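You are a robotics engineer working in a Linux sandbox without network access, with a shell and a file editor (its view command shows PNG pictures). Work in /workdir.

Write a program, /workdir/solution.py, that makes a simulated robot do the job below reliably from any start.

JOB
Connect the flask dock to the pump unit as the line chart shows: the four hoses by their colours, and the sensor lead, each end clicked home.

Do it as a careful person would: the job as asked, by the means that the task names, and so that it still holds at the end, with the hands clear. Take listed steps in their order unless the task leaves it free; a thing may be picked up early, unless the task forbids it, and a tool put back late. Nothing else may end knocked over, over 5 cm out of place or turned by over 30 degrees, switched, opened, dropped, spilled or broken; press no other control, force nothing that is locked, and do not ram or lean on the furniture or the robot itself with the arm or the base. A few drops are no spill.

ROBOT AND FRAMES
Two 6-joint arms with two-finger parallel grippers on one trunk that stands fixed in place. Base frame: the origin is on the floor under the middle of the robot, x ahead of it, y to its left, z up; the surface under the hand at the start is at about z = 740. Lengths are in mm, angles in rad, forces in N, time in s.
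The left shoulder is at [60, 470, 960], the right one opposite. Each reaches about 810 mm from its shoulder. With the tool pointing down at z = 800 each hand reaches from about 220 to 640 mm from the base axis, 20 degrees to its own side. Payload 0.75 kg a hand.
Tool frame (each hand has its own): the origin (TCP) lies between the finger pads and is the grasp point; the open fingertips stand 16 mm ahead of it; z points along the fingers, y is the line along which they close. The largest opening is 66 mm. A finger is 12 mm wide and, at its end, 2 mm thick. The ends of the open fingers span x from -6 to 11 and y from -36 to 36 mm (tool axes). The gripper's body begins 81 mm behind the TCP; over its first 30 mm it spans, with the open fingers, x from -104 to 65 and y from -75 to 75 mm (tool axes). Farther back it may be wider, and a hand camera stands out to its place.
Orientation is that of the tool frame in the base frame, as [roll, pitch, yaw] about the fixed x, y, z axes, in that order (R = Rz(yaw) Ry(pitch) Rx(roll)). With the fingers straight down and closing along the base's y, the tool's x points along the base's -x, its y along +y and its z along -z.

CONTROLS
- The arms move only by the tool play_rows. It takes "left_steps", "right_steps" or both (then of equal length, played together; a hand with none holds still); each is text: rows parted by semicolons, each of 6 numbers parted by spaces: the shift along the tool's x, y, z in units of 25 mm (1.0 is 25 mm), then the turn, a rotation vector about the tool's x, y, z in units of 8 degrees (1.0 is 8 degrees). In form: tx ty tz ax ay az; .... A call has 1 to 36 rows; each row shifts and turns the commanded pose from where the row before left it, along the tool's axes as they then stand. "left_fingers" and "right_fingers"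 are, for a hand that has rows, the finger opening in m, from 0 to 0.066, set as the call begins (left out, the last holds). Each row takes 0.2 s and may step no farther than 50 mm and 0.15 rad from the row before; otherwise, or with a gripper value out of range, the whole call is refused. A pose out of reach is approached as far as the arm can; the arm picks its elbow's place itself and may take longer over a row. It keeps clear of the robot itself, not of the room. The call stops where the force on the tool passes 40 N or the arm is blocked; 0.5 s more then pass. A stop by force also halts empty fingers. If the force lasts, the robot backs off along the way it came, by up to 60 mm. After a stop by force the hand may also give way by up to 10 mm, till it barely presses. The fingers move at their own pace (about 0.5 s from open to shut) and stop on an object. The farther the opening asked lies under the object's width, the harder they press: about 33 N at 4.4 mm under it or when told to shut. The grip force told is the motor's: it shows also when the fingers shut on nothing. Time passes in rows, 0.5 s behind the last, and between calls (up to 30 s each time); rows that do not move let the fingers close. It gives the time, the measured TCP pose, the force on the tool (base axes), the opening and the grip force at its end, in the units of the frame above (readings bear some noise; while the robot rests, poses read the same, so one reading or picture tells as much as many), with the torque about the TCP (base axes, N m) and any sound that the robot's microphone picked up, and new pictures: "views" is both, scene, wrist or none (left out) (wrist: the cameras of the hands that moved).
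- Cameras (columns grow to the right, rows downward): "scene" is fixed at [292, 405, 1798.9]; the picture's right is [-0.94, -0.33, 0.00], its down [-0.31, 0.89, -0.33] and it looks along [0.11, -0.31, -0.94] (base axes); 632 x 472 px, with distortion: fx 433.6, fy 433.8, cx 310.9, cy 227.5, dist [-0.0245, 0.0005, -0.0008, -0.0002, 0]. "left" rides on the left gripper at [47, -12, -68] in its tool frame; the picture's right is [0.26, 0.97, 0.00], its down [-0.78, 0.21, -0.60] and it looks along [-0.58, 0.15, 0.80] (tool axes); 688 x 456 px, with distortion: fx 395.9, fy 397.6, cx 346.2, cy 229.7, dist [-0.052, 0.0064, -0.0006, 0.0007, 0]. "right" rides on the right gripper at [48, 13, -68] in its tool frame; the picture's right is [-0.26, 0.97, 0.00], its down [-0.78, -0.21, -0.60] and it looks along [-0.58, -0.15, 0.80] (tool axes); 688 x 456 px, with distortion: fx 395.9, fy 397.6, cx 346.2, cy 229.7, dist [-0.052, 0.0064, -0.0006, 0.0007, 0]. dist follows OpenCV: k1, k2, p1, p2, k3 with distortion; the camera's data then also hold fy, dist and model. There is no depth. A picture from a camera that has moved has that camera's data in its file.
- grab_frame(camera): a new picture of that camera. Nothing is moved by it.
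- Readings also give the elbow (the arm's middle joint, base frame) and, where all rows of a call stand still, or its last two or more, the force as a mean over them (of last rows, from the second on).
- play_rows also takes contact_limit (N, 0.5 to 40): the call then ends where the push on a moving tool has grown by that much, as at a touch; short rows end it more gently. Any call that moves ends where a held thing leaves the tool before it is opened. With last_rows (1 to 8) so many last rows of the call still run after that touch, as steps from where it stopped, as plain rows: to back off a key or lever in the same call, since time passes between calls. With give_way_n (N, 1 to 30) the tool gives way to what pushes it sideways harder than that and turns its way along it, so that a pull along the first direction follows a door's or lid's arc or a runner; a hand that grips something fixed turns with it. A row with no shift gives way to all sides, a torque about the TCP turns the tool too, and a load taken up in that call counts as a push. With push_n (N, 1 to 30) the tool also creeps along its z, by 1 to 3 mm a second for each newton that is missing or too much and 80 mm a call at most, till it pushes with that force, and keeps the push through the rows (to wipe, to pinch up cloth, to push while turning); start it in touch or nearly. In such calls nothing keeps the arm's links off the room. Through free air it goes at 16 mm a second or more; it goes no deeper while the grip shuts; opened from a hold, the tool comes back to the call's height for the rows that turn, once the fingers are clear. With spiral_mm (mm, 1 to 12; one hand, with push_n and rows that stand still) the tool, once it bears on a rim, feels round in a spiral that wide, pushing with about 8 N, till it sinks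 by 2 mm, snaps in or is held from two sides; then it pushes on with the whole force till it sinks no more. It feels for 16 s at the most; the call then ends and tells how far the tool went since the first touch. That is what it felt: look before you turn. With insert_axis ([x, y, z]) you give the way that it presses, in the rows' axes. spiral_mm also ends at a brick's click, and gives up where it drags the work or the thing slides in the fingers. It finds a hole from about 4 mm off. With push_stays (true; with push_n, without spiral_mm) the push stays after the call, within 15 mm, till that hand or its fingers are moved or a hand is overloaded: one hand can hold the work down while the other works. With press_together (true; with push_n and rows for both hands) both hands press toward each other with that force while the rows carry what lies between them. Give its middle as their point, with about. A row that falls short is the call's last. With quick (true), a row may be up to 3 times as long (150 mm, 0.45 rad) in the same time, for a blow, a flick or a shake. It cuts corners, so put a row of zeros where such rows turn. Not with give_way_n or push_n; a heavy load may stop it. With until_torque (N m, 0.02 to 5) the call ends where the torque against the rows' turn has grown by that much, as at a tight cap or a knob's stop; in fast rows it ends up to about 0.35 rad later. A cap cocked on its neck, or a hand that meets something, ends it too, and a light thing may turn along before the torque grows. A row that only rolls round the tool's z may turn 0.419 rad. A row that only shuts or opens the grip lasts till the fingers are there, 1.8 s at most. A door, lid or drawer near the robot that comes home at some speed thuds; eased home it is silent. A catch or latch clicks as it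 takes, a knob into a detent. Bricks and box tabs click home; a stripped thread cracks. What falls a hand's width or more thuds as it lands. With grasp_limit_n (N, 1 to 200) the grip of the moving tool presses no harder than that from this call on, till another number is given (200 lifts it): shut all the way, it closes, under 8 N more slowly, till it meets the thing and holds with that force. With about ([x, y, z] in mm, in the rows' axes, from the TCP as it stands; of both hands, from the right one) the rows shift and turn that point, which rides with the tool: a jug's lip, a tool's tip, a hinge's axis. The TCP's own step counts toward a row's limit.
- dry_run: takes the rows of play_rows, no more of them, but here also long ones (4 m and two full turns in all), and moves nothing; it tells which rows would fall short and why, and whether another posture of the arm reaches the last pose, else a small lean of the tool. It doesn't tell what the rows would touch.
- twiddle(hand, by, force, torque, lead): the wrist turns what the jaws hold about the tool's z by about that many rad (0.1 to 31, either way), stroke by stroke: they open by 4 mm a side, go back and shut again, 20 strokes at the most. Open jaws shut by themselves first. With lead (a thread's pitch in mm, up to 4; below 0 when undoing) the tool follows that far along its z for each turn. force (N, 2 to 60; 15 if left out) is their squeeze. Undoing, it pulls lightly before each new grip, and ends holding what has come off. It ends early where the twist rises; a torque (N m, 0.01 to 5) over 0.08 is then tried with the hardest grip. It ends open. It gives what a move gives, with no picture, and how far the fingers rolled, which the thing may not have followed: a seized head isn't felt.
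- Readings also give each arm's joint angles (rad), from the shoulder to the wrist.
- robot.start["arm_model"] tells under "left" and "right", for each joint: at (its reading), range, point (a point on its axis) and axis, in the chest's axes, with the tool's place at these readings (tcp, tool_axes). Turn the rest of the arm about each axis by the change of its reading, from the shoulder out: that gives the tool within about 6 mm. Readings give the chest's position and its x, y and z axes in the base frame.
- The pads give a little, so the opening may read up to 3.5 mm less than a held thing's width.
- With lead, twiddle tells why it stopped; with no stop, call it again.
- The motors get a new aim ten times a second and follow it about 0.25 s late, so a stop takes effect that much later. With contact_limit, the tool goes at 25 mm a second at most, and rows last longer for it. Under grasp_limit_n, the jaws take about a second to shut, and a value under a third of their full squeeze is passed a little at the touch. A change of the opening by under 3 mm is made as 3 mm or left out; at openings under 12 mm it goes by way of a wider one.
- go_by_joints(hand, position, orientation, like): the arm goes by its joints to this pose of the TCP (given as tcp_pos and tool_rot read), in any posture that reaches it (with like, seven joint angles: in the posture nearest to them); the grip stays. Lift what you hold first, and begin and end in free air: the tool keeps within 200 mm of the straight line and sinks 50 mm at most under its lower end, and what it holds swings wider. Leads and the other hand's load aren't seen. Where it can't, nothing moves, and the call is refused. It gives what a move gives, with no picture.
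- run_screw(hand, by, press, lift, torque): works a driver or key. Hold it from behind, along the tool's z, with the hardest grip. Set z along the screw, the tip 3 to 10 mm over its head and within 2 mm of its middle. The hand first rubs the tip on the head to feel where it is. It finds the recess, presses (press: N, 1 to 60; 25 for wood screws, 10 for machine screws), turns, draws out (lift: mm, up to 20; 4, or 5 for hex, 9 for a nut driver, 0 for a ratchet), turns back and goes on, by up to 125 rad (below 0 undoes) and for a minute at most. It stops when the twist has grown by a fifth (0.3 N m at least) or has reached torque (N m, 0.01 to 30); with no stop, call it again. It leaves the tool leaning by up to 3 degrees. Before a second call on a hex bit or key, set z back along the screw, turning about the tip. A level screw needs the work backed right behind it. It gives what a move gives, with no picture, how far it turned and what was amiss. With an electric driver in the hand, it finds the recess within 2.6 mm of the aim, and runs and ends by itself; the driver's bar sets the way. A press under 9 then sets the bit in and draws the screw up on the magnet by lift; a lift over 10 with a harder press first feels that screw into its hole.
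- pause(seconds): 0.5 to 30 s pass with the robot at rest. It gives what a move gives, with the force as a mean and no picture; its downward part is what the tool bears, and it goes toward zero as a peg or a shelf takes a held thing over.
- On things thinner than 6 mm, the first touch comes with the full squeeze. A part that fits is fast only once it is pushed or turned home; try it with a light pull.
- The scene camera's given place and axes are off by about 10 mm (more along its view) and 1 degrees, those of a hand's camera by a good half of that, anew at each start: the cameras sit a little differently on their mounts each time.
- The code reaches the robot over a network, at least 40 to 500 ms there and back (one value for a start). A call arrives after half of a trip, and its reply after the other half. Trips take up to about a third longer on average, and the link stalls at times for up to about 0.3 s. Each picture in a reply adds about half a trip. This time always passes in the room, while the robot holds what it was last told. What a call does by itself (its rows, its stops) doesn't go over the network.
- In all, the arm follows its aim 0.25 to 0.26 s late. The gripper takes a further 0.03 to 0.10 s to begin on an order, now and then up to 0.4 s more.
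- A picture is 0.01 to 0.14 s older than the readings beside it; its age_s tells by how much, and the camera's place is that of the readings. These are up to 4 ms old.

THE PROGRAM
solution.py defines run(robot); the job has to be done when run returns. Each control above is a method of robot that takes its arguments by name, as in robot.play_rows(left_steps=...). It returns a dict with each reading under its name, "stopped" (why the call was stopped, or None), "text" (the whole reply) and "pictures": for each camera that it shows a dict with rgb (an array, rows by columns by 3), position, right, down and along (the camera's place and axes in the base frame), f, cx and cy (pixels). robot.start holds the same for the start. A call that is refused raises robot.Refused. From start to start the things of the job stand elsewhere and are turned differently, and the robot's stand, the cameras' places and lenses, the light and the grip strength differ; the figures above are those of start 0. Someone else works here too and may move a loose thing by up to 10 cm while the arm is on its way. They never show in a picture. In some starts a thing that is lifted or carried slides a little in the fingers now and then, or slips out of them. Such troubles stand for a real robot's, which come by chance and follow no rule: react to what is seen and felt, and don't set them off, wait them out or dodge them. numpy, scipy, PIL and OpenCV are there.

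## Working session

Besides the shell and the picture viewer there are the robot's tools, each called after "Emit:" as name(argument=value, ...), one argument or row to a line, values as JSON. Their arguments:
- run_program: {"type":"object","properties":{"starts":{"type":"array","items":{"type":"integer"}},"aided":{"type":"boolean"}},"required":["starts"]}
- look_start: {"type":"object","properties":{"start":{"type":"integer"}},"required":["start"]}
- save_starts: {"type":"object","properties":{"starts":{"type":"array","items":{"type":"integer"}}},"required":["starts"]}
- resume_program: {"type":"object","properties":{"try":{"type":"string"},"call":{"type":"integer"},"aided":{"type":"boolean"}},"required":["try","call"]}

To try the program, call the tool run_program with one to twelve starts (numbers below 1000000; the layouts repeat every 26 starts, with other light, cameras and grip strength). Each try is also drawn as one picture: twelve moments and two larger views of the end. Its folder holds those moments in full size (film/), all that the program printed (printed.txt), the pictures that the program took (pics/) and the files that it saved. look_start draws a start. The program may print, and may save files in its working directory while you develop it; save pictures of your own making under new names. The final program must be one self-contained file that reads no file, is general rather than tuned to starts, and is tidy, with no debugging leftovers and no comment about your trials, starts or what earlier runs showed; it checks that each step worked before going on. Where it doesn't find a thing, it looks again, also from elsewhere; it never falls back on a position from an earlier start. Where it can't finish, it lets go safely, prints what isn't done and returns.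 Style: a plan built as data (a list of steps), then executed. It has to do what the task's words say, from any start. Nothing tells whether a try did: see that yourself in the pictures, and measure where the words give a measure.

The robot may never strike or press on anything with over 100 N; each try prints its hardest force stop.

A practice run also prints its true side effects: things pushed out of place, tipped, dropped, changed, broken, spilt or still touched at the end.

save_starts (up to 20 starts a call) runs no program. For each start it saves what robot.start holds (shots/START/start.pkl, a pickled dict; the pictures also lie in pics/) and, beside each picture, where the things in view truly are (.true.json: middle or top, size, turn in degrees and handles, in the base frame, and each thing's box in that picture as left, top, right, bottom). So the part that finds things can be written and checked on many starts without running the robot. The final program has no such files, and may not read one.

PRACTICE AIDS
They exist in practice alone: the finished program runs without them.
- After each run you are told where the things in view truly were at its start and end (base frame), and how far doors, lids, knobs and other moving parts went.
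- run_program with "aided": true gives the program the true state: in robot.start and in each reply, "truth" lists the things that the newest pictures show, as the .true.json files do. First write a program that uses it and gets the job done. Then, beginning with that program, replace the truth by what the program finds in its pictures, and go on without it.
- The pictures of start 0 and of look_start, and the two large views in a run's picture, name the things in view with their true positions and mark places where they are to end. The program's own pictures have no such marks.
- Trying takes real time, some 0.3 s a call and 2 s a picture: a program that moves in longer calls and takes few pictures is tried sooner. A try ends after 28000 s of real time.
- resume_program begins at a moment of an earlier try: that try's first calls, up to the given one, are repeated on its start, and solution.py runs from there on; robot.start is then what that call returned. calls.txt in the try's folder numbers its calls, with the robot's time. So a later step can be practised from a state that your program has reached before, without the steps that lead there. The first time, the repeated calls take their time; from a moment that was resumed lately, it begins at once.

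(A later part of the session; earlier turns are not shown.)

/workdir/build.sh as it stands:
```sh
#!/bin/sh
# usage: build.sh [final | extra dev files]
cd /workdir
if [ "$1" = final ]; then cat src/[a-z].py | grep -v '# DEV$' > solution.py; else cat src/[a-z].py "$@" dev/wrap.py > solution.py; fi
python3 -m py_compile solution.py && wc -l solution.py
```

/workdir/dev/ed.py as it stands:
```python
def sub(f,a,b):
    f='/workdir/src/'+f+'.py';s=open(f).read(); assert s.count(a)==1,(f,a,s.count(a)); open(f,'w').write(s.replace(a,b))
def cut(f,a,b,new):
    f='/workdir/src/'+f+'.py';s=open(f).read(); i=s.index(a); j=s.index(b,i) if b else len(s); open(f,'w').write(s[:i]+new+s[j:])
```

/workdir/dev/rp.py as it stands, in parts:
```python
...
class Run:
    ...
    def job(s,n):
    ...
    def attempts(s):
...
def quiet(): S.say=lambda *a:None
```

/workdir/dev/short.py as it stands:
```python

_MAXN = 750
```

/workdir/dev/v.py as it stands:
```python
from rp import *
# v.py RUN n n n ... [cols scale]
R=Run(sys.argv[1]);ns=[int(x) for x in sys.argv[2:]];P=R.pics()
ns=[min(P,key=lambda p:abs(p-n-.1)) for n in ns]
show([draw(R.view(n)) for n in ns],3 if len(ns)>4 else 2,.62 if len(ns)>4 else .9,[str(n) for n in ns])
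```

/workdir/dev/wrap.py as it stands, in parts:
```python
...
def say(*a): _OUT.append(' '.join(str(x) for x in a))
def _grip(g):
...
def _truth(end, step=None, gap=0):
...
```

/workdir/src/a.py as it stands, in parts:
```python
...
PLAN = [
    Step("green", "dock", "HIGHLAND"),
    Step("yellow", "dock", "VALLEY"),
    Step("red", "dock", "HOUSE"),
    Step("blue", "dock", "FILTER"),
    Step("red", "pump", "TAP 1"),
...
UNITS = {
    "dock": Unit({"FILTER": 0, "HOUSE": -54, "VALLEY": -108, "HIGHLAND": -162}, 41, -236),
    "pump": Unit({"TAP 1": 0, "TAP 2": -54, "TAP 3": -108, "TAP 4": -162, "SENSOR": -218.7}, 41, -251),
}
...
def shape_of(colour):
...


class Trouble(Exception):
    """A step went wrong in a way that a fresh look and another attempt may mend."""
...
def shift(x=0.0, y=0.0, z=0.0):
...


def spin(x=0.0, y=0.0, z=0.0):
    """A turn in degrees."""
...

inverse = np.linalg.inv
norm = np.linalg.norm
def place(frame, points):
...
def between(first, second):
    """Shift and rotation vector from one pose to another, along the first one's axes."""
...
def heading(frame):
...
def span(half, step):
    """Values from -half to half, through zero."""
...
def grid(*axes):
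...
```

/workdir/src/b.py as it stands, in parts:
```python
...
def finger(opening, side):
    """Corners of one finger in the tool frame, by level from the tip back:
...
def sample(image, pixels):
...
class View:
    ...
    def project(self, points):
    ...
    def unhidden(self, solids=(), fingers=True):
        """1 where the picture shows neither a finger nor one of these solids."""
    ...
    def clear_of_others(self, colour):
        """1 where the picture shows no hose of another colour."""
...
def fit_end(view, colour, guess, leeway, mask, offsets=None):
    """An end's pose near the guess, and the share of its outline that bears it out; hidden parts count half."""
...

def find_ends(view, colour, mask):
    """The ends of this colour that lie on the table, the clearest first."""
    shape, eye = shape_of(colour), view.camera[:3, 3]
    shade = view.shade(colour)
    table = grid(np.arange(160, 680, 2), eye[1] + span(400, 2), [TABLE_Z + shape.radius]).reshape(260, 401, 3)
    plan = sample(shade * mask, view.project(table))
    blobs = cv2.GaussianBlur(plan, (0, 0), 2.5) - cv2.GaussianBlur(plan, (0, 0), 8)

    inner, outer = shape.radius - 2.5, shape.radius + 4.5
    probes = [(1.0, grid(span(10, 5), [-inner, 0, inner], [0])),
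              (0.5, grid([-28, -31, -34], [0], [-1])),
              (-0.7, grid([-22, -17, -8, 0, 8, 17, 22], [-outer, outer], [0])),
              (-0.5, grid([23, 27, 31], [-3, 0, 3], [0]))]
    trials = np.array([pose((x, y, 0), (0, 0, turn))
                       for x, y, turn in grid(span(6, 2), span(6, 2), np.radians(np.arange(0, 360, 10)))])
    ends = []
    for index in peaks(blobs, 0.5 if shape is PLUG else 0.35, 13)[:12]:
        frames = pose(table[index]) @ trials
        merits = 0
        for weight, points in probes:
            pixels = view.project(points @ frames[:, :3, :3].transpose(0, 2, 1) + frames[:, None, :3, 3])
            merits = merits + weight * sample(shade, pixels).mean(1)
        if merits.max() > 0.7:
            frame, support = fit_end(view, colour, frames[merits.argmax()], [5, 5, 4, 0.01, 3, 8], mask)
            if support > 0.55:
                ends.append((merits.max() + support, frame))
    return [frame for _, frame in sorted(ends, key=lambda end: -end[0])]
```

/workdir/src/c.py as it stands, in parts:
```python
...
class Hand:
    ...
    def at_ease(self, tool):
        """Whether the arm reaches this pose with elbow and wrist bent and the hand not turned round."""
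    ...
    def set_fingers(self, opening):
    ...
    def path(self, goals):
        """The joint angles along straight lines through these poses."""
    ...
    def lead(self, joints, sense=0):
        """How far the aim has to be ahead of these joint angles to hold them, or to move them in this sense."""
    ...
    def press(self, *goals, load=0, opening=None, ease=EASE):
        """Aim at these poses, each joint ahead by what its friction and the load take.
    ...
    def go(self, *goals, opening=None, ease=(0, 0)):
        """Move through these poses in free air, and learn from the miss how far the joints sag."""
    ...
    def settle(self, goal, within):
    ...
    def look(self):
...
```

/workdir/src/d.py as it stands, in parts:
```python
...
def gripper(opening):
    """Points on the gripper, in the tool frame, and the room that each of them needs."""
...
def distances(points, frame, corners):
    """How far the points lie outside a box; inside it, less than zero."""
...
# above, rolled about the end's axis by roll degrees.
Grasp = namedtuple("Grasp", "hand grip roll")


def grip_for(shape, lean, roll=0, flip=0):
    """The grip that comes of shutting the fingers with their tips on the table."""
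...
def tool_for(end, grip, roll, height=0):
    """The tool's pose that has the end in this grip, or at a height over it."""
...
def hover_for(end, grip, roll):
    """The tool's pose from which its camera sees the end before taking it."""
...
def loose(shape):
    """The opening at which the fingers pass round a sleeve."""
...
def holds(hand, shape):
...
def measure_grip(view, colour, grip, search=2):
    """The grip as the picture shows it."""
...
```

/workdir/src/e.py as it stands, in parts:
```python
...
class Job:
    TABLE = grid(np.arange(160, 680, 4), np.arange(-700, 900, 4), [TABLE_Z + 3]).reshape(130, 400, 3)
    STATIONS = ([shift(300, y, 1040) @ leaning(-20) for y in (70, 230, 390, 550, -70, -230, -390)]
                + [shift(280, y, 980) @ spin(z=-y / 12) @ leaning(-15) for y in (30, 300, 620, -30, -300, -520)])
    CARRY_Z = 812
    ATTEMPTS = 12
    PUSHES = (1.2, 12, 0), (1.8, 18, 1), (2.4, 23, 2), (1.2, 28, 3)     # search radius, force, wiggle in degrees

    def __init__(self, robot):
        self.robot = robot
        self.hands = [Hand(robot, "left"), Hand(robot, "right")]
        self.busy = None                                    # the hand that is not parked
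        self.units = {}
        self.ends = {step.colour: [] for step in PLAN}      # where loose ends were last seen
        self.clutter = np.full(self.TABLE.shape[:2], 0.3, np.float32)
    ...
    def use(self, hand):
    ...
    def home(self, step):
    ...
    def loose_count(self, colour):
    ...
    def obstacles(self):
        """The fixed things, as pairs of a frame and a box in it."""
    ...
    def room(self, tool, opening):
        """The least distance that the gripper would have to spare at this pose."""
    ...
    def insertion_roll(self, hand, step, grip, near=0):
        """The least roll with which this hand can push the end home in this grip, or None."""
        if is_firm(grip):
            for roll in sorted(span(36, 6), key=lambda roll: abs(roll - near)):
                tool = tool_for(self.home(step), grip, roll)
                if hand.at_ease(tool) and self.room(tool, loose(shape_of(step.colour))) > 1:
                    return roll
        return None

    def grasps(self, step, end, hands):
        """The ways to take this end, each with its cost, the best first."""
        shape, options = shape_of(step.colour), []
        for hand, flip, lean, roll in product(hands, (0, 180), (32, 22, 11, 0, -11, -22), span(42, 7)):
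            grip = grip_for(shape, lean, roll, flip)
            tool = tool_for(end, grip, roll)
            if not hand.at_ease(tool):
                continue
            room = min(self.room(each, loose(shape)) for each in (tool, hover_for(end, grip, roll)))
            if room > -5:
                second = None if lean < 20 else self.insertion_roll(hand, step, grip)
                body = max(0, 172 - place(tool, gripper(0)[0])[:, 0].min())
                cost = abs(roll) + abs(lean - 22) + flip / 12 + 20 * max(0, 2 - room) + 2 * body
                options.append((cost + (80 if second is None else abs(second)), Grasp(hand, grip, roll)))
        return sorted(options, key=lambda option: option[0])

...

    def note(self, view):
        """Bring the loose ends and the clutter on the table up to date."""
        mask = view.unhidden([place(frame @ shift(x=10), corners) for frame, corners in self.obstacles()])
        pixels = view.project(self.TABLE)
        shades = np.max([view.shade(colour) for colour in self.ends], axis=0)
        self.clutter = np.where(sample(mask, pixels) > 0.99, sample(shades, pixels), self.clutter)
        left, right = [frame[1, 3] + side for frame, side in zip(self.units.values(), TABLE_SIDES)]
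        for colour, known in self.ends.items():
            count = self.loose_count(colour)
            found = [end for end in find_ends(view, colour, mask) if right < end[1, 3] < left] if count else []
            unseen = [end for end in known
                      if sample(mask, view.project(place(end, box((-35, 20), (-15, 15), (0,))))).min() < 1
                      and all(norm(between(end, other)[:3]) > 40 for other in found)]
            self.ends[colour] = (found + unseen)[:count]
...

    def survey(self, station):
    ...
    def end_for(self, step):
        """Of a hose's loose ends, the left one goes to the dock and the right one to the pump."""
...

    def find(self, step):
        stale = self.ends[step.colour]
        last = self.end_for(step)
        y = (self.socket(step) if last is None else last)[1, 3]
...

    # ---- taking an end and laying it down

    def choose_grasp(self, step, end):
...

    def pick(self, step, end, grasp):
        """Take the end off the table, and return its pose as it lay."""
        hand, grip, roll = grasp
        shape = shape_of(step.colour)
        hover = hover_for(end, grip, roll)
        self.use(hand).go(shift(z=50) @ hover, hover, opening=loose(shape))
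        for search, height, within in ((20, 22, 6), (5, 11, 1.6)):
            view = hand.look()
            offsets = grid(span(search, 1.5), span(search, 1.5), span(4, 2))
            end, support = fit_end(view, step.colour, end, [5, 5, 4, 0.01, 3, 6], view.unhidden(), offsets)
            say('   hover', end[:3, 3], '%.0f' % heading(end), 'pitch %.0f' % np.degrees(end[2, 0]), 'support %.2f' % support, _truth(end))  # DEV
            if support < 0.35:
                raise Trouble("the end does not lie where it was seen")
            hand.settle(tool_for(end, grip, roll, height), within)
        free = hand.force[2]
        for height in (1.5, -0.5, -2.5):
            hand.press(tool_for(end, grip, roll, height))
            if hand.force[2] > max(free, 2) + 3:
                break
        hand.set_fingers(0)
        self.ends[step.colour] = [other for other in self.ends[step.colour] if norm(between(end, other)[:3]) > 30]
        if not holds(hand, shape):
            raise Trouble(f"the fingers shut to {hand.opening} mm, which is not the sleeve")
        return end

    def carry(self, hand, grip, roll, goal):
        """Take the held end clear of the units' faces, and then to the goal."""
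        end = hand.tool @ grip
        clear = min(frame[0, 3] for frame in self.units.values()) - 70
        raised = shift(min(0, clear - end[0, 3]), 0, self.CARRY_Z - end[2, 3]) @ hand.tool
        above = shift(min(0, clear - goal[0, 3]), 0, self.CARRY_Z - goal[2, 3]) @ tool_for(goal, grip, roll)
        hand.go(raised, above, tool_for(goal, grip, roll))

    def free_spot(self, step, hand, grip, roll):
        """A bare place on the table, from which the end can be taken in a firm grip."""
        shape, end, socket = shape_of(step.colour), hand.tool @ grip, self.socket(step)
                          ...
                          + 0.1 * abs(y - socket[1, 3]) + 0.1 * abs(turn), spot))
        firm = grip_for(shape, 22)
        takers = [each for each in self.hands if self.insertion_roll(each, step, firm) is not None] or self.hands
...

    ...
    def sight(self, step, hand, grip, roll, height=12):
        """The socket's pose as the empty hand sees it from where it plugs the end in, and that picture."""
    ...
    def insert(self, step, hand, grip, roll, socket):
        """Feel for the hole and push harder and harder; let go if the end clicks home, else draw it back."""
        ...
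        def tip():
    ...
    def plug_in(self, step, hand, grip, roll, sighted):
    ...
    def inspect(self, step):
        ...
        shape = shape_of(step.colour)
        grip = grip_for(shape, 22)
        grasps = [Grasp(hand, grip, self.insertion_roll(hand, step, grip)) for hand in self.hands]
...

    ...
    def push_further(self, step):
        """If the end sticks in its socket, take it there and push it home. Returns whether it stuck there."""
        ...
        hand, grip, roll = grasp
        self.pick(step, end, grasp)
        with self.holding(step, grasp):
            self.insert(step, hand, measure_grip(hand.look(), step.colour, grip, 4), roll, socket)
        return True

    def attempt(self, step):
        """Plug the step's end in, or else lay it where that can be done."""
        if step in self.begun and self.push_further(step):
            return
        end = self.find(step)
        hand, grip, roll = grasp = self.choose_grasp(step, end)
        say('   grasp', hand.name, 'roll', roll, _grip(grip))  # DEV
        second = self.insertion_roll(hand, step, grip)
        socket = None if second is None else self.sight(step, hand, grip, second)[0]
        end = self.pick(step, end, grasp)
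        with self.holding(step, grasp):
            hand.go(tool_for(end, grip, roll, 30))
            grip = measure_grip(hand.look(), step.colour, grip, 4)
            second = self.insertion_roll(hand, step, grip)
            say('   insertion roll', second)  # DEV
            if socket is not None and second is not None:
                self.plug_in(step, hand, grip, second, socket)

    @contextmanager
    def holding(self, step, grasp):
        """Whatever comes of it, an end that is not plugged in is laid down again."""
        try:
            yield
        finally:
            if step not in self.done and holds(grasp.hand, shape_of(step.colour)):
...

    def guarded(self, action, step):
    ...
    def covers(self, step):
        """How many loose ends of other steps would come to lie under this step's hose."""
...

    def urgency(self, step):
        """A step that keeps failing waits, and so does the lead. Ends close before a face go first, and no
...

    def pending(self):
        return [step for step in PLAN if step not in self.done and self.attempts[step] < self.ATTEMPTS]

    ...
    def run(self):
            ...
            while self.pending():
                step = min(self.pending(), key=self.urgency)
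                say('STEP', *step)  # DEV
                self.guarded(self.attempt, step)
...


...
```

View /workdir/view/m.png

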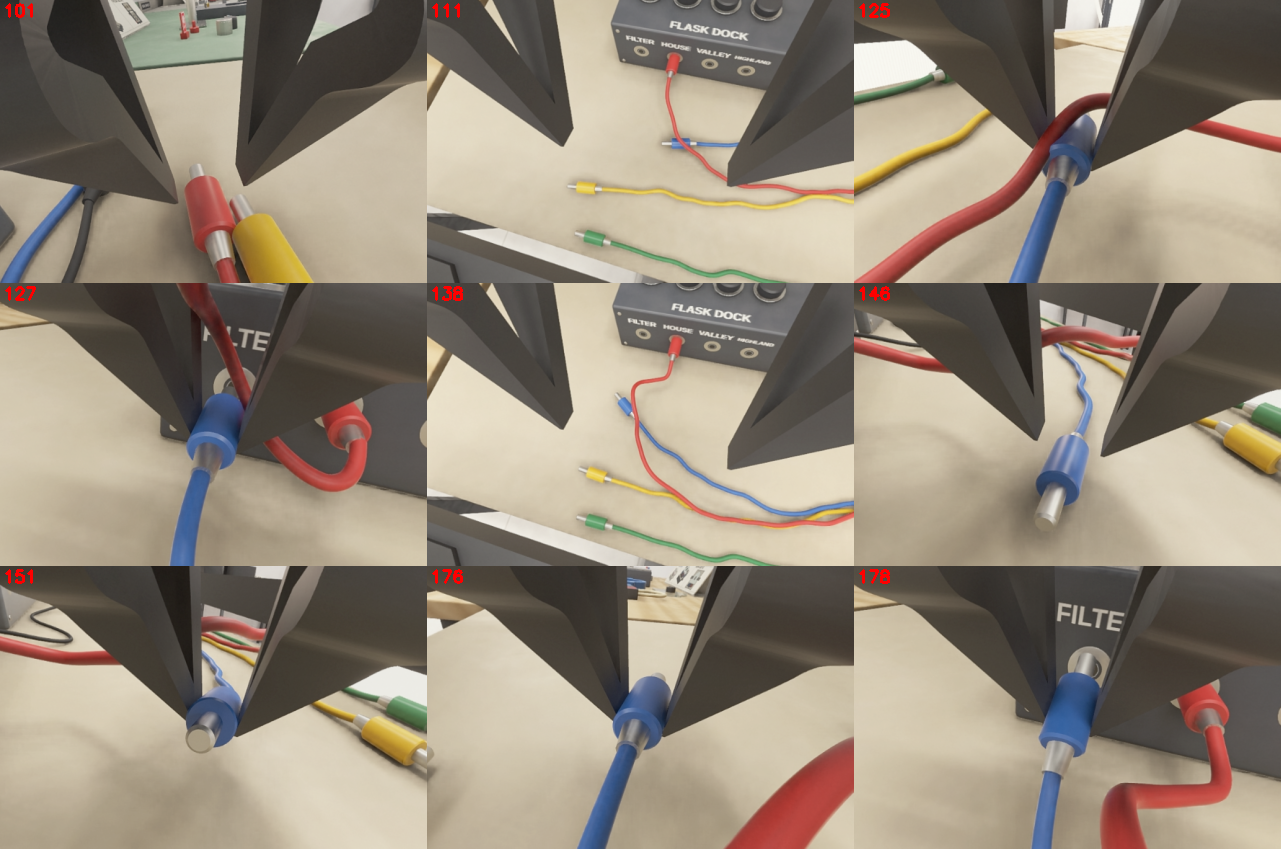

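```bash
cd /workdir && grep -h -B1 "passed its" runs/02*/out.txt | grep -B1 set_fingers | sed -E 's/ +/ /g; s/stopped in row.*limit//; s/\(the read.*//' | cut -c1-100; grep -h "pick/set_fingers" runs/02[3-9]*/out.txt | wc -l; grep -h -B1 "pick/set_fingers" runs/02[5-9]*/out.txt | grep pick/press | sed -E 's/.*F \[ *-?[0-9]+ +-?[0-9]+ +(-?[0-9]+)\].*/\1/' | sort -n | uniq -c | tr '\n' ';'; echo; for c in 88 383 403 464; do ./sc 029_start112 $c | grep -E "grip|miss|hover|TROUBLE|lay at|insertion|searched|pushed|entered"; done; ./sc 029_start15 194 | grep -E "grip|miss|hover|TROUBLE|lay at|insertion|searched|pushed|entered"; grep -E "PIC" runs/029_start112/out.txt | awk '$1>383 && $1<552' | tr '\n' ';'
```

```text
234 _run_code/pick l t319 [299.3 382.2 759.2] F [-12 3 27] op 23.7 
235 pick/set_fingers l t320 [301.2 381.9 759.2] F [-5 -1 2] op 23.7  at 40 N 
--
520 _run_code/lay l t700 [333.2 247.7 759.1] F [-8 9 14] op 15.4 
521 lay/set_fingers l t700 [332.3 248.3 759.3] F [-2 1 -1] op 20.9  at 40 N 
--
580 _run_code/pick l t775 [319.8 267.5 759. ] F [-11 9 24] op 25.3 
581 pick/set_fingers l t776 [320.3 266.7 759.2] F [-1 0 6] op 15.6  at 40 N 
--
733 _run_code/lay l t999 [341.8 320.3 759.3] F [-10 6 19] op 15.2 
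734 lay/set_fingers l t1000 [339.8 319.9 759.5] F [-4 -1 10] op 24.2  at 42 N 
--
752 _run_code/pick l t1026 [342.2 320.5 759.3] F [-10 4 23] op 24.4 
753 pick/set_fingers l t1027 [343.2 320.3 759.3] F [ 0 -2 6] op 15.4  at 40 N 
--
390 pick/press l t748 [296.6 420.5 755.4] F [ 2 -2 10] op 25.4 
391 pick/set_fingers l t750 [296.1 420.7 755.6] F [1 1 4] op 15.2  at 40 N 
--
279 pick/press l t515 [287. 452. 757.4] F [-4 -2 15] op 26.2 
280 pick/set_fingers l t516 [283.3 452.3 757.3] F [-2 -3 12] op 15.2  at 46 N 
175
      1 -3;      1 1;      2 2;      5 3;      3 4;      9 5;     14 6;      7 7;     13 8;     11 9;     12 10;      3 11;      5 12;      1 13;      2 14;      5 15;      3 17;
 hover [ 413.1 -267. 749.1] -76 pitch -0 support 0.89 TRUE [420, -263, 748] tilt 90
 hover [ 414. -267.1 748.6] -76 pitch -0 support 0.89 TRUE [420, -263, 748] tilt 90
TROUBLE the fingers shut to 6.6 mm, which is not the sleeve
 hover [ 372.4 -142.3 749.1] -62 pitch -0 support 0.83 TRUE [377, -139, 749] tilt 90
 hover [ 373.1 -142. 749.3] -62 pitch -0 support 0.85 TRUE [377, -139, 749] tilt 90
TROUBLE the right hand the held thing left the tool
 hover [ 288.4 -285. 747.4] -69 pitch 1 support 0.99 TRUE [295, -281, 748] tilt 90
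 hover [ 289.4 -284.2 748.1] -68 pitch 1 support 0.96 TRUE [295, -281, 748] tilt 90
 grip at [ 0.8 -0.1 13.5] lean 21.3 yaw -0.6 corner 5.6 -4.1 support 0.79
 insertion roll 0
 grip at [ 0.9 0. 11.8] lean 17.6 yaw 0.3 corner 6.0 -6.0 support 0.83
 lay at [403.6 -19.6 748.5] 0
TROUBLE the end has slid in the fingers
 hover [ 339.7 -150.2 749. ] 105 pitch 3 support 0.84 TRUE [345, -154, 749] tilt 90
 hover [ 340. -149.8 748.8] 105 pitch 4 support 0.79 TRUE [345, -154, 749] tilt 90
 grip at [ 2.6 0. 12.3] lean 25.3 yaw -0.1 corner 8.1 -4.0 support 0.46
 insertion roll 6
 grip at [ 2.7 0.1 12. ] lean 25.7 yaw 0.4 corner 8.4 -4.1 support 0.48
 miss [-22.2 1.4 -0.4] [0.7 0.4] TRUE [455, -4, 785] tilt 90
 grip at [ 2.9 0.1 11.8] lean 25.8 yaw 0.8 corner 8.6 -4.2 support 0.44
 miss [-7.2 2. -1.9] [0.3 0.6] TRUE [470, -3, 783] tilt 89
 grip at [ 2.9 0.2 11.5] lean 26.0 yaw 1.2 corner 8.7 -4.4 support 0.44
 miss [-4.4 1. 0.1] [0.1 0.4] TRUE [473, -4, 785] tilt 89
 entered [-0.7 2.4 -0.9] [ 5.9 0.4 -0.3] TRUE [477, -2, 785] tilt 89
 searched [-0.4 0.7 -0.5] [ 6.2 0.3 -0.5] TRUE [477, -3, 785] tilt 89
 pushed 12 [ 2.9 1.3 -0.5] [ 6.4 -0. -0.2] TRUE [480, -3, 785] tilt 89
 searched [ 0.3 1.9 -0.8] [ 6.1 0.7 -0.3] TRUE [478, -2, 785] tilt 90
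 searched [-0.5 1.4 -1.5] [6.1 0.2 0. ] TRUE [477, -3, 784] tilt 89
 searched [-0.9 1. -0.7] [ 6.1 0.4 -0.3] TRUE [477, -3, 785] tilt 90
 pushed 28 [21.1 -5.8 12.7] [ 6.4 -2.3 -0.9] TRUE [491, -11, 809] tilt 145
 grip at [ 5.8 0.2 13.7] lean 23.7 yaw 1.3 corner 10.3 -1.6 support 0.16
 lay at [404.7 12.1 748.5] 0
TROUBLE the end is not to be made out in the fingers
 hover [ 335.5 -169.7 749.6] -79 pitch 1 support 0.99 TRUE [332, -175, 749] tilt 90
 hover [ 336.4 -168.5 749.5] -79 pitch 1 support 0.95 TRUE [332, -175, 749] tilt 90
 grip at [ 1.1 -0.1 13.3] lean 21.5 yaw -0.2 corner 6.0 -4.0 support 0.76
 insertion roll 24
 grip at [ 1.2 -0.1 13.2] lean 19.0 yaw -0.3 corner 5.9 -4.4 support 0.86
 lay at [363.8 22. 748.5] 0
TROUBLE the end has slid in the fingers
385 PIC r look_from/look;388 PIC r sight/look;391 PIC r pick/look;393 PIC r pick/look;405 PIC r look_from/look;408 PIC r sight/look;411 PIC r pick/look;413 PIC r pick/look;421 PIC r look;423 PIC r align/look;434 PIC r look_from/look;437 PIC r sight/look;440 PIC r pick/look;442 PIC r pick/look;452 PIC r look;454 PIC r align/look;456 PIC r align/look;466 PIC r look_from/look;469 PIC r sight/look;472 PIC r pick/look;474 PIC r pick/look;481 PIC r look;483 PIC r align/look;488 PIC r align/look;493 PIC r align/look;502 PIC r align/look;513 PIC r sight/look;517 PIC l look_from/look;520 PIC l sight/look;523 PIC l pick/look;525 PIC l pick/look;531 PIC l look;534 PIC l align/look;539 PIC l align/look;543 PIC l align/look;
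```

```bash
cd /workdir && python3 dev/v.py 029_start112 385 393 423 466 474 481 493 502 517
```

```text
(no output)
```

View /workdir/view/m.png

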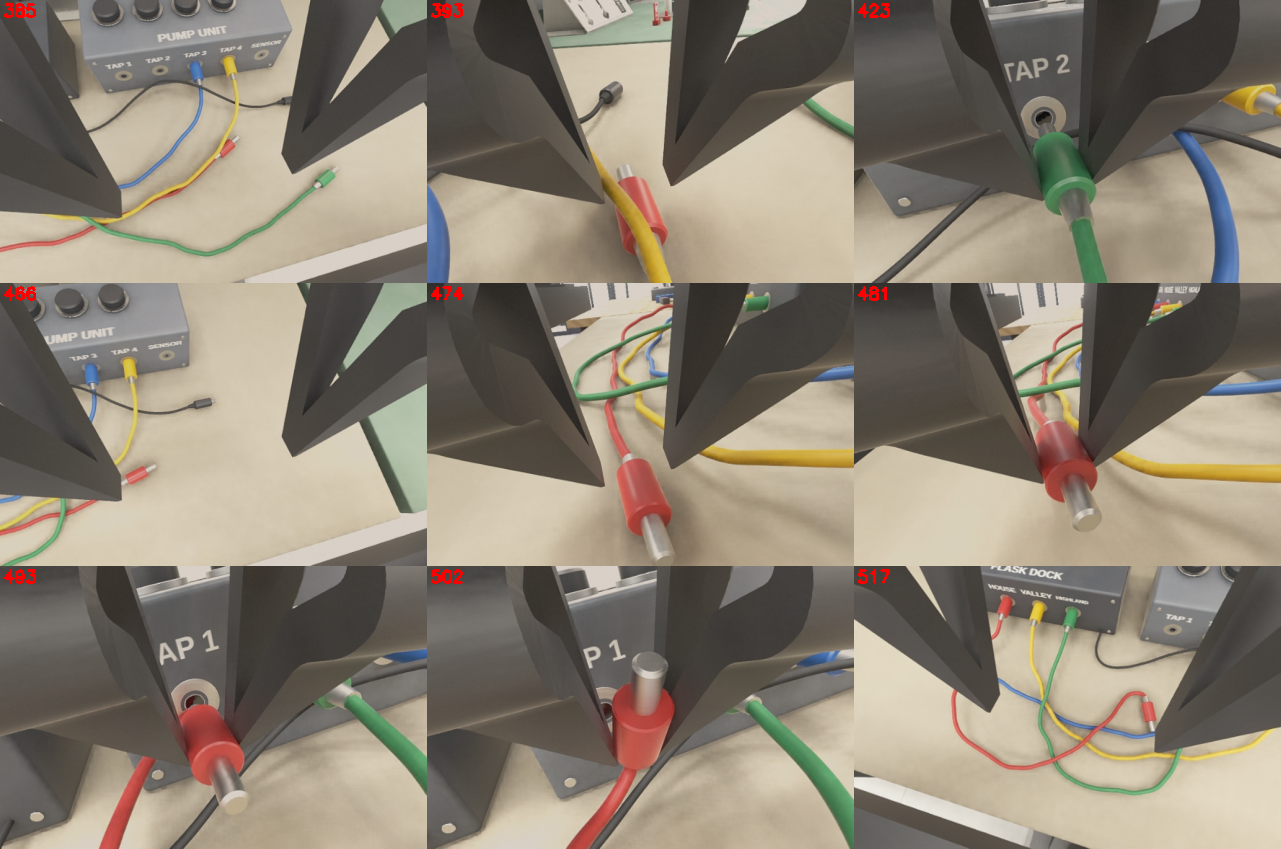

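```bash
cd /workdir && cat > dev/t29.py <<'E'
from rp import *
quiet()
R=Run('029_start112');J=R.job(50)
for step in (PLAN[1],PLAN[8]):
  for lean in (10,13,16,18,20,22,26,32):
    sh=shape_of(step.colour);g=grip_for(sh,lean);tool=tool_for(J.home(step),g,0);pts,needs=gripper(loose(sh));P=place(tool,pts)
    D=np.array([distances(P,*o) for o in J.obstacles()]);sp=D-needs;i,j=np.unravel_index(sp.argmin(),sp.shape)
    print(step.colour,lean,'room %.1f'%J.room(tool,loose(sh)),'obst',i,pts[j],'dist %.1f'%D[i,j],_grip(g),place(inverse(g),finger(0,1)[0,0]),[h.at_ease(tool) for h in J.hands])
E
python3 dev/t29.py; ./sc 029_start112 88 | tail -14
```

```text
 socket [510.9 -11.3 786. ] [-0.1 -0.9 -0.1] hits 189/189
98 pick/press r t180 [ 403.8 -219.6 823.8] F [0 1 2] op 25.2 
 hover [ 413.1 -267. 749.1] -76 pitch -0 support 0.89 TRUE [420, -263, 748] tilt 90
100 settle/press r t183 [ 412.1 -252.9 778.5] F [2 1 2] op 25.2 
 hover [ 414. -267.1 748.6] -76 pitch -0 support 0.89 TRUE [420, -263, 748] tilt 90
102 settle/press r t185 [ 415. -253.2 768.1] F [-3 -4 4] op 25.1 
103 pick/press r t188 [ 417.2 -253.6 765.1] F [-1 0 15] op 25.3 
104 pick/set_fingers r t189 [ 416.4 -254.7 762. ] F [1 1 7] op 6.6 
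TROUBLE the fingers shut to 6.6 mm, which is not the sleeve
105 withdraw/set_fingers r t191 [ 414.9 -255.7 757.4] F [1 1 2] op 24.6 
106 withdraw/press r t192 [ 412.1 -247.3 777.6] F [ 0 -1 -4] op 24.6 
107 withdraw/press r t194 [ 396.3 -256. 836. ] F [ 5 3 -3] op 24.6 
108 withdraw/reset_aim r t195 [ 395.8 -255.9 835. ] F [1 1 2] op 24.6 
STEP blue dock FILTERTraceback (most recent call last):
  File "/workdir/dev/t29.py", line 8, in <module>
    print(step.colour,lean,'room %.1f'%J.room(tool,loose(sh)),'obst',i,pts[j],'dist %.1f'%D[i,j],_grip(g),place(inverse(g),finger(0,1)[0,0]),[h.at_ease(tool) for h in J.hands])
                                                                                                 ^^^^^
NameError: name '_grip' is not defined. Did you mean: 'grid'?
```

```bash
cd /workdir && sed -i 's/,_grip(g),/,/' dev/t29.py && python3 dev/t29.py
```

```text
yellow 10 room -5.3 obst 0 [-21.7  36.5 -31. ] dist -0.9 [ 5.2  0.  -6.8] [np.True_, False]
yellow 13 room -2.9 obst 0 [-21.7  36.5 -31. ] dist 1.5 [ 5.5  0.  -6.3] [np.True_, False]
yellow 16 room -0.4 obst 0 [-21.7 -36.5 -31. ] dist 4.0 [ 5.9  0.  -5.8] [np.True_, False]
yellow 18 room 1.3 obst 0 [-21.7  36.5 -31. ] dist 5.7 [ 6.1  0.  -5.5] [np.True_, False]
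yellow 20 room 3.0 obst 0 [-21.7  36.5 -31. ] dist 7.4 [ 6.3  0.  -5.1] [np.True_, False]
yellow 22 room 4.7 obst 0 [-21.7  36.5 -31. ] dist 9.1 [ 6.4  0.  -4.8] [np.True_, False]
yellow 26 room 7.2 obst 0 [-3.  12.5 19.3] dist 7.2 [ 6.8  0.  -4.2] [np.True_, False]
yellow 32 room 6.7 obst 0 [-3.  12.5 19.3] dist 6.7 [ 7.3  0.  -3.3] [np.True_, False]
black 10 room -4.9 obst 2 [-21.7  35.  -31. ] dist -0.5 [ 5.2  0.  -5.3] [False, np.True_]
black 13 room -3.0 obst 2 [-21.7  35.  -31. ] dist 1.4 [ 5.5  0.  -4.8] [False, np.True_]
black 16 room -0.4 obst 2 [-21.7  35.  -31. ] dist 4.0 [ 5.9  0.  -4.3] [False, np.True_]
black 18 room 1.3 obst 2 [-21.7  35.  -31. ] dist 5.7 [ 6.1  0.  -4. ] [False, np.True_]
black 20 room 3.0 obst 2 [-21.7  35.  -31. ] dist 7.4 [ 6.3  0.  -3.6] [False, np.True_]
black 22 room 4.7 obst 2 [-21.7  35.  -31. ] dist 9.1 [ 6.4  0.  -3.3] [False, np.True_]
black 26 room 7.0 obst 2 [-3.  11.  19.3] dist 7.0 [ 6.8  0.  -2.7] [False, np.True_]
black 32 room 6.5 obst 2 [-3.  11.  19.3] dist 6.5 [ 7.3  0.  -1.8] [False, np.True_]
```

```bash
cd /workdir && python3 - <<'E'
import sys; sys.path.insert(0,'dev')
from ed import *
# A: direction of an end
sub('b','''def find_ends(view''','''def lies_reversed(view, colour, end, mask):
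    """Whether the hose is seen to leave the end at what was taken for its tip. Hidden parts count half."""
    shade, mask, signs = view.shade(colour), mask * view.clear_of_others(colour), []
    for turn in (0, 180):
        rays = [end @ spin(z=turn) @ shift(x=-24) @ spin(z=bend) for bend in span(32, 4)]
        pixels = view.project([place(ray, grid(-np.arange(3, 30, 3), [0], [-2])) for ray in rays])
        signs.append((0.5 + sample(mask, pixels) * (sample(shade, pixels) - 0.5)).mean(1).max())
    return signs[1] > signs[0] + 0.15


def find_ends(view''')
sub('b','''            frame, support = fit_end(view, colour, frames[merits.argmax()], [5, 5, 4, 0.01, 3, 8], mask)
            if support > 0.55:
                ends.append((merits.max() + support, frame))
''','''            frame, support = fit_end(view, colour, frames[merits.argmax()], [5, 5, 4, 0.01, 3, 8], mask)
            if support > 0.55:
                ends.append((merits.max() + support, frame @ spin(z=180 * lies_reversed(view, colour, frame, mask))))
''')
sub('e','''    def note(self, view):
        """Bring the loose ends and the clutter on the table up to date."""
        mask = view.unhidden([place(frame @ shift(x=10), corners) for frame, corners in self.obstacles()])
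        pixels = view.project(self.TABLE)
''','''    def in_the_open(self, view):
        """1 where the picture shows neither a finger nor a fixed thing."""
        return view.unhidden([place(frame @ shift(x=10), corners) for frame, corners in self.obstacles()])

    def note(self, view):
        """Bring the loose ends and the clutter on the table up to date."""
        mask, pixels = self.in_the_open(view), view.project(self.TABLE)
''')
cut('e','''    def find(self, step):''','''    # ---- taking an end''','''    def is_missing(self, step):
        return len(self.ends[step.colour]) < self.loose_count(step.colour)

    def find(self, step):
        """Look from one place after another till the step's end is seen anew."""
        stale, last = self.ends[step.colour], self.end_for(step)
        y = (self.socket(step) if last is None else last)[1, 3]
        for station in sorted(self.STATIONS, key=lambda station: (-station[2, 3], abs(station[1, 3] - y))):
            self.survey(station)
            if not self.is_missing(step) and not any(self.end_for(step) is old for old in stale):
                return

''')
# B: pick
cut('e','''    def pick(self''','''    def carry(self''','''    def pick(self, step, end, grasp):
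        """Take the end off the table. Return its pose as it lay, and the grasp that came of it."""
        hand, grip, roll = grasp
        shape = shape_of(step.colour)
        hover = hover_for(end, grip, roll)
        self.use(hand).go(shift(z=50) @ hover, hover, opening=loose(shape))
        for search, height, within in ((20, 22, 6), (5, 11, 1.6)):
            view = hand.look()
            offsets = grid(span(search, 1.5), span(search, 1.5), span(4, 2))
            end, support = fit_end(view, step.colour, end, [5, 5, 4, 0.01, 3, 6], view.unhidden(), offsets)
            say('   hover', end[:3, 3], '%.0f' % heading(end), 'pitch %.0f' % np.degrees(end[2, 0]), 'support %.2f' % support, _truth(end))  # DEV
            if support < 0.35:
                raise Trouble("the end does not lie where it was seen")
            if lies_reversed(view, step.colour, end, self.in_the_open(view)):
                say('   REVERSED')  # DEV
                end, grip, roll = end @ spin(z=180), grip @ spin(z=180), -roll
            hand.settle(tool_for(end, grip, roll, height), within)

        free = max(hand.force[2], 2)
        for height in (1.5, -0.5, -2.5):
            hand.press(tool_for(end, grip, roll, height))
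            if hand.force[2] > free + 3:
                break
        if between(end, hand.tool @ grip)[2] > 4:
            # A finger rests on something beside the sleeve: hug the sleeve to slip in between.
            say('   BLOCKED', between(end, hand.tool @ grip)[:3])  # DEV
            hand.set_fingers(2 * shape.radius + 1.5)
            hand.press(tool_for(end, grip, roll))
        hand.set_fingers(0)
        if not holds(hand, shape):
            raise Trouble(f"the fingers shut to {hand.opening} mm, which is not the sleeve")
        self.ends[step.colour] = [other for other in self.ends[step.colour] if norm(between(end, other)[:3]) > 30]
        return end, Grasp(hand, grip, roll)

''')
sub('e','''        self.pick(step, end, grasp)
        with self.holding(step, grasp):
            self.insert(''','''        with self.holding(step, self.pick(step, end, grasp)[1]):
            self.insert(''')
cut('e','''    def attempt(self, step):''','''    @contextmanager''','''    def attempt(self, step):
        """Plug the step's end in, or else lay it where that can be done."""
        if step in self.begun:
            if self.push_further(step):
                return
            self.find(step)
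        end = self.end_for(step)
        if end is None:
            raise Trouble(f"no loose {step.colour} end is to be seen")
        hand, grip, roll = grasp = self.choose_grasp(step, end)
        say('   grasp', hand.name, 'roll', roll, _grip(grip))  # DEV
        too_early = self.gap(step) < self.CRAMPED and self.covers(step)
        second = None if too_early else self.insertion_roll(hand, step, grip)
        socket = None if second is None else self.sight(step, hand, grip, second)[0]
        end, grasp = self.pick(step, end, grasp)
        with self.holding(step, grasp):
            hand.go(tool_for(end, grasp.grip, grasp.roll, 30))
            grip = measure_grip(hand.look(), step.colour, grasp.grip, 4)
            second = self.insertion_roll(hand, step, grip)
            say('   insertion roll', second)  # DEV
            if socket is not None and second is not None:
                self.plug_in(step, hand, grip, second, socket)

''')
cut('e','''    def urgency(self''','''    def pending''','''    def gap(self, step):
        """How far the step's loose end lies before a unit's face, as long as it is cramped there."""
        end, gaps = self.end_for(step), [self.CRAMPED]
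        for name, frame in self.units.items():
            x, y, _ = place(inverse(frame), end[:3, 3])
            if UNITS[name].right - 40 < y < UNITS[name].left + 40:
                gaps.append(-x)
        return min(gaps)

    def urgency(self, step):
        """A step that keeps failing waits, and so does the lead. Cramped ends go first, and no hose is laid
        over a loose end. Else what is begun is finished, or that end is taken which pushes its hose least."""
        end, rank = self.end_for(step), (self.attempts[step] // 4, step.colour == "black")
        if end is None:
            return rank, np.inf
        inward = between(self.socket(step), end)[1] * (1 if step.unit == "dock" else -1)
        second = self.loose_count(step.colour) == 1
        return rank, self.gap(step), self.covers(step), not self.attempts[step], not second, inward

    def next_step(self):
        """The most urgent step, after a fresh look at its end and a search for any that is missing."""
        sought = set(self.begun)
        while True:
            missing = [step for step in self.pending() if step not in sought and self.is_missing(step)]
            step = min(missing or self.pending(), key=self.urgency)
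            if step in sought:
                return step
            self.guarded(self.find, step)
            sought.add(step)

''')
sub('e','''                step = min(self.pending(), key=self.urgency)
                say('STEP\'''','''                step = self.next_step()
                say('STEP\'''')
sub('e',"    ATTEMPTS = 12\n","    CRAMPED = 50                                                        # an end lies this near a unit's face\n    ATTEMPTS = 12\n")
sub('e',"self.room(tool, loose(shape_of(step.colour))) > 1:","self.room(tool, loose(shape_of(step.colour))) > -0.5:")
sub('e',"(32, 22, 11, 0, -11, -22)","(32, LEAN, 12, 0, -12, -24)")
sub('e',"abs(lean - 22)","abs(lean - LEAN)")
sub('e',"firm = grip_for(shape, 22)","firm = grip_for(shape, LEAN)")
sub('e',"grip = grip_for(shape, 22)","grip = grip_for(shape, LEAN)")
sub('d','''Grasp = namedtuple("Grasp", "hand grip roll")
''','''Grasp = namedtuple("Grasp", "hand grip roll")
LEAN = 24       # degrees by which the fingers lean toward the tip, so that the gripper clears the units
''')
E
cat > dev/t30.py <<'E'
from rp import *
from multiprocessing import Pool
quiet()
# lies_reversed on hover views: the right direction must stay, the wrong one must flip
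def ev(run):
    R=Run(run);out=[];n=None
    for line in R.lines:
        if ' PIC ' in line: n=int(line.split()[0])
        m=re.match(r'\s+hover \[\s*(\S+)\s+(\S+)\s+(\S+?)\s*\] (\S+) pitch (\S+) support (\S+)',line)
        if line.startswith('STEP'): colour=line.split()[1]
        if m:
            x,y,z,h,p,s=map(float,m.groups());J=R.job(n);v=R.view(n,J);e=shift(x,y,z)@spin(z=h)@spin(y=-p);mask=J.in_the_open(v)
            out.append((run,n,colour,s,lies_reversed(v,colour,e,mask),lies_reversed(v,colour,e@spin(z=180),mask)))
    return out
if __name__=='__main__':
    runs=[p.split('/')[1] for p in sorted(glob.glob('runs/02[359]*/states.pkl'))]
    O=sum(Pool(2).map(ev,runs,1),[]);print(Counter(o[4:] for o in O))
    for o in O:
        if o[4] or not o[5]: print(*o)
E
python3 dev/t30.py
```

```text
Counter({(np.False_, np.True_): 346, (np.False_, np.False_): 14, (np.True_, np.False_): 4})
023_start1 146 red 0.89 False False
023_start1 149 red 0.99 False False
023_start10 542 green 0.6 False False
023_start10 546 green 0.53 False False
023_start10 606 green 0.48 False False
023_start10 622 green 0.29 False False
023_start6 564 black 0.42 False False
023_start6 575 black 0.34 False False
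023_start6 586 black 0.37 False False
023_start6 597 black 0.35 False False
023_start6 687 black 0.25 False False
023_start6 709 black 0.19 False False
023_start6 731 black 0.25 False False
023_start6 742 black 0.14 False False
029_start112 144 blue 0.89 True False
029_start112 146 blue 0.81 True False
029_start112 472 red 0.84 True False
029_start112 474 red 0.79 True False
```

```bash
cd /workdir && ./build.sh dev/short.py
```

```text
1310 solution.py
```

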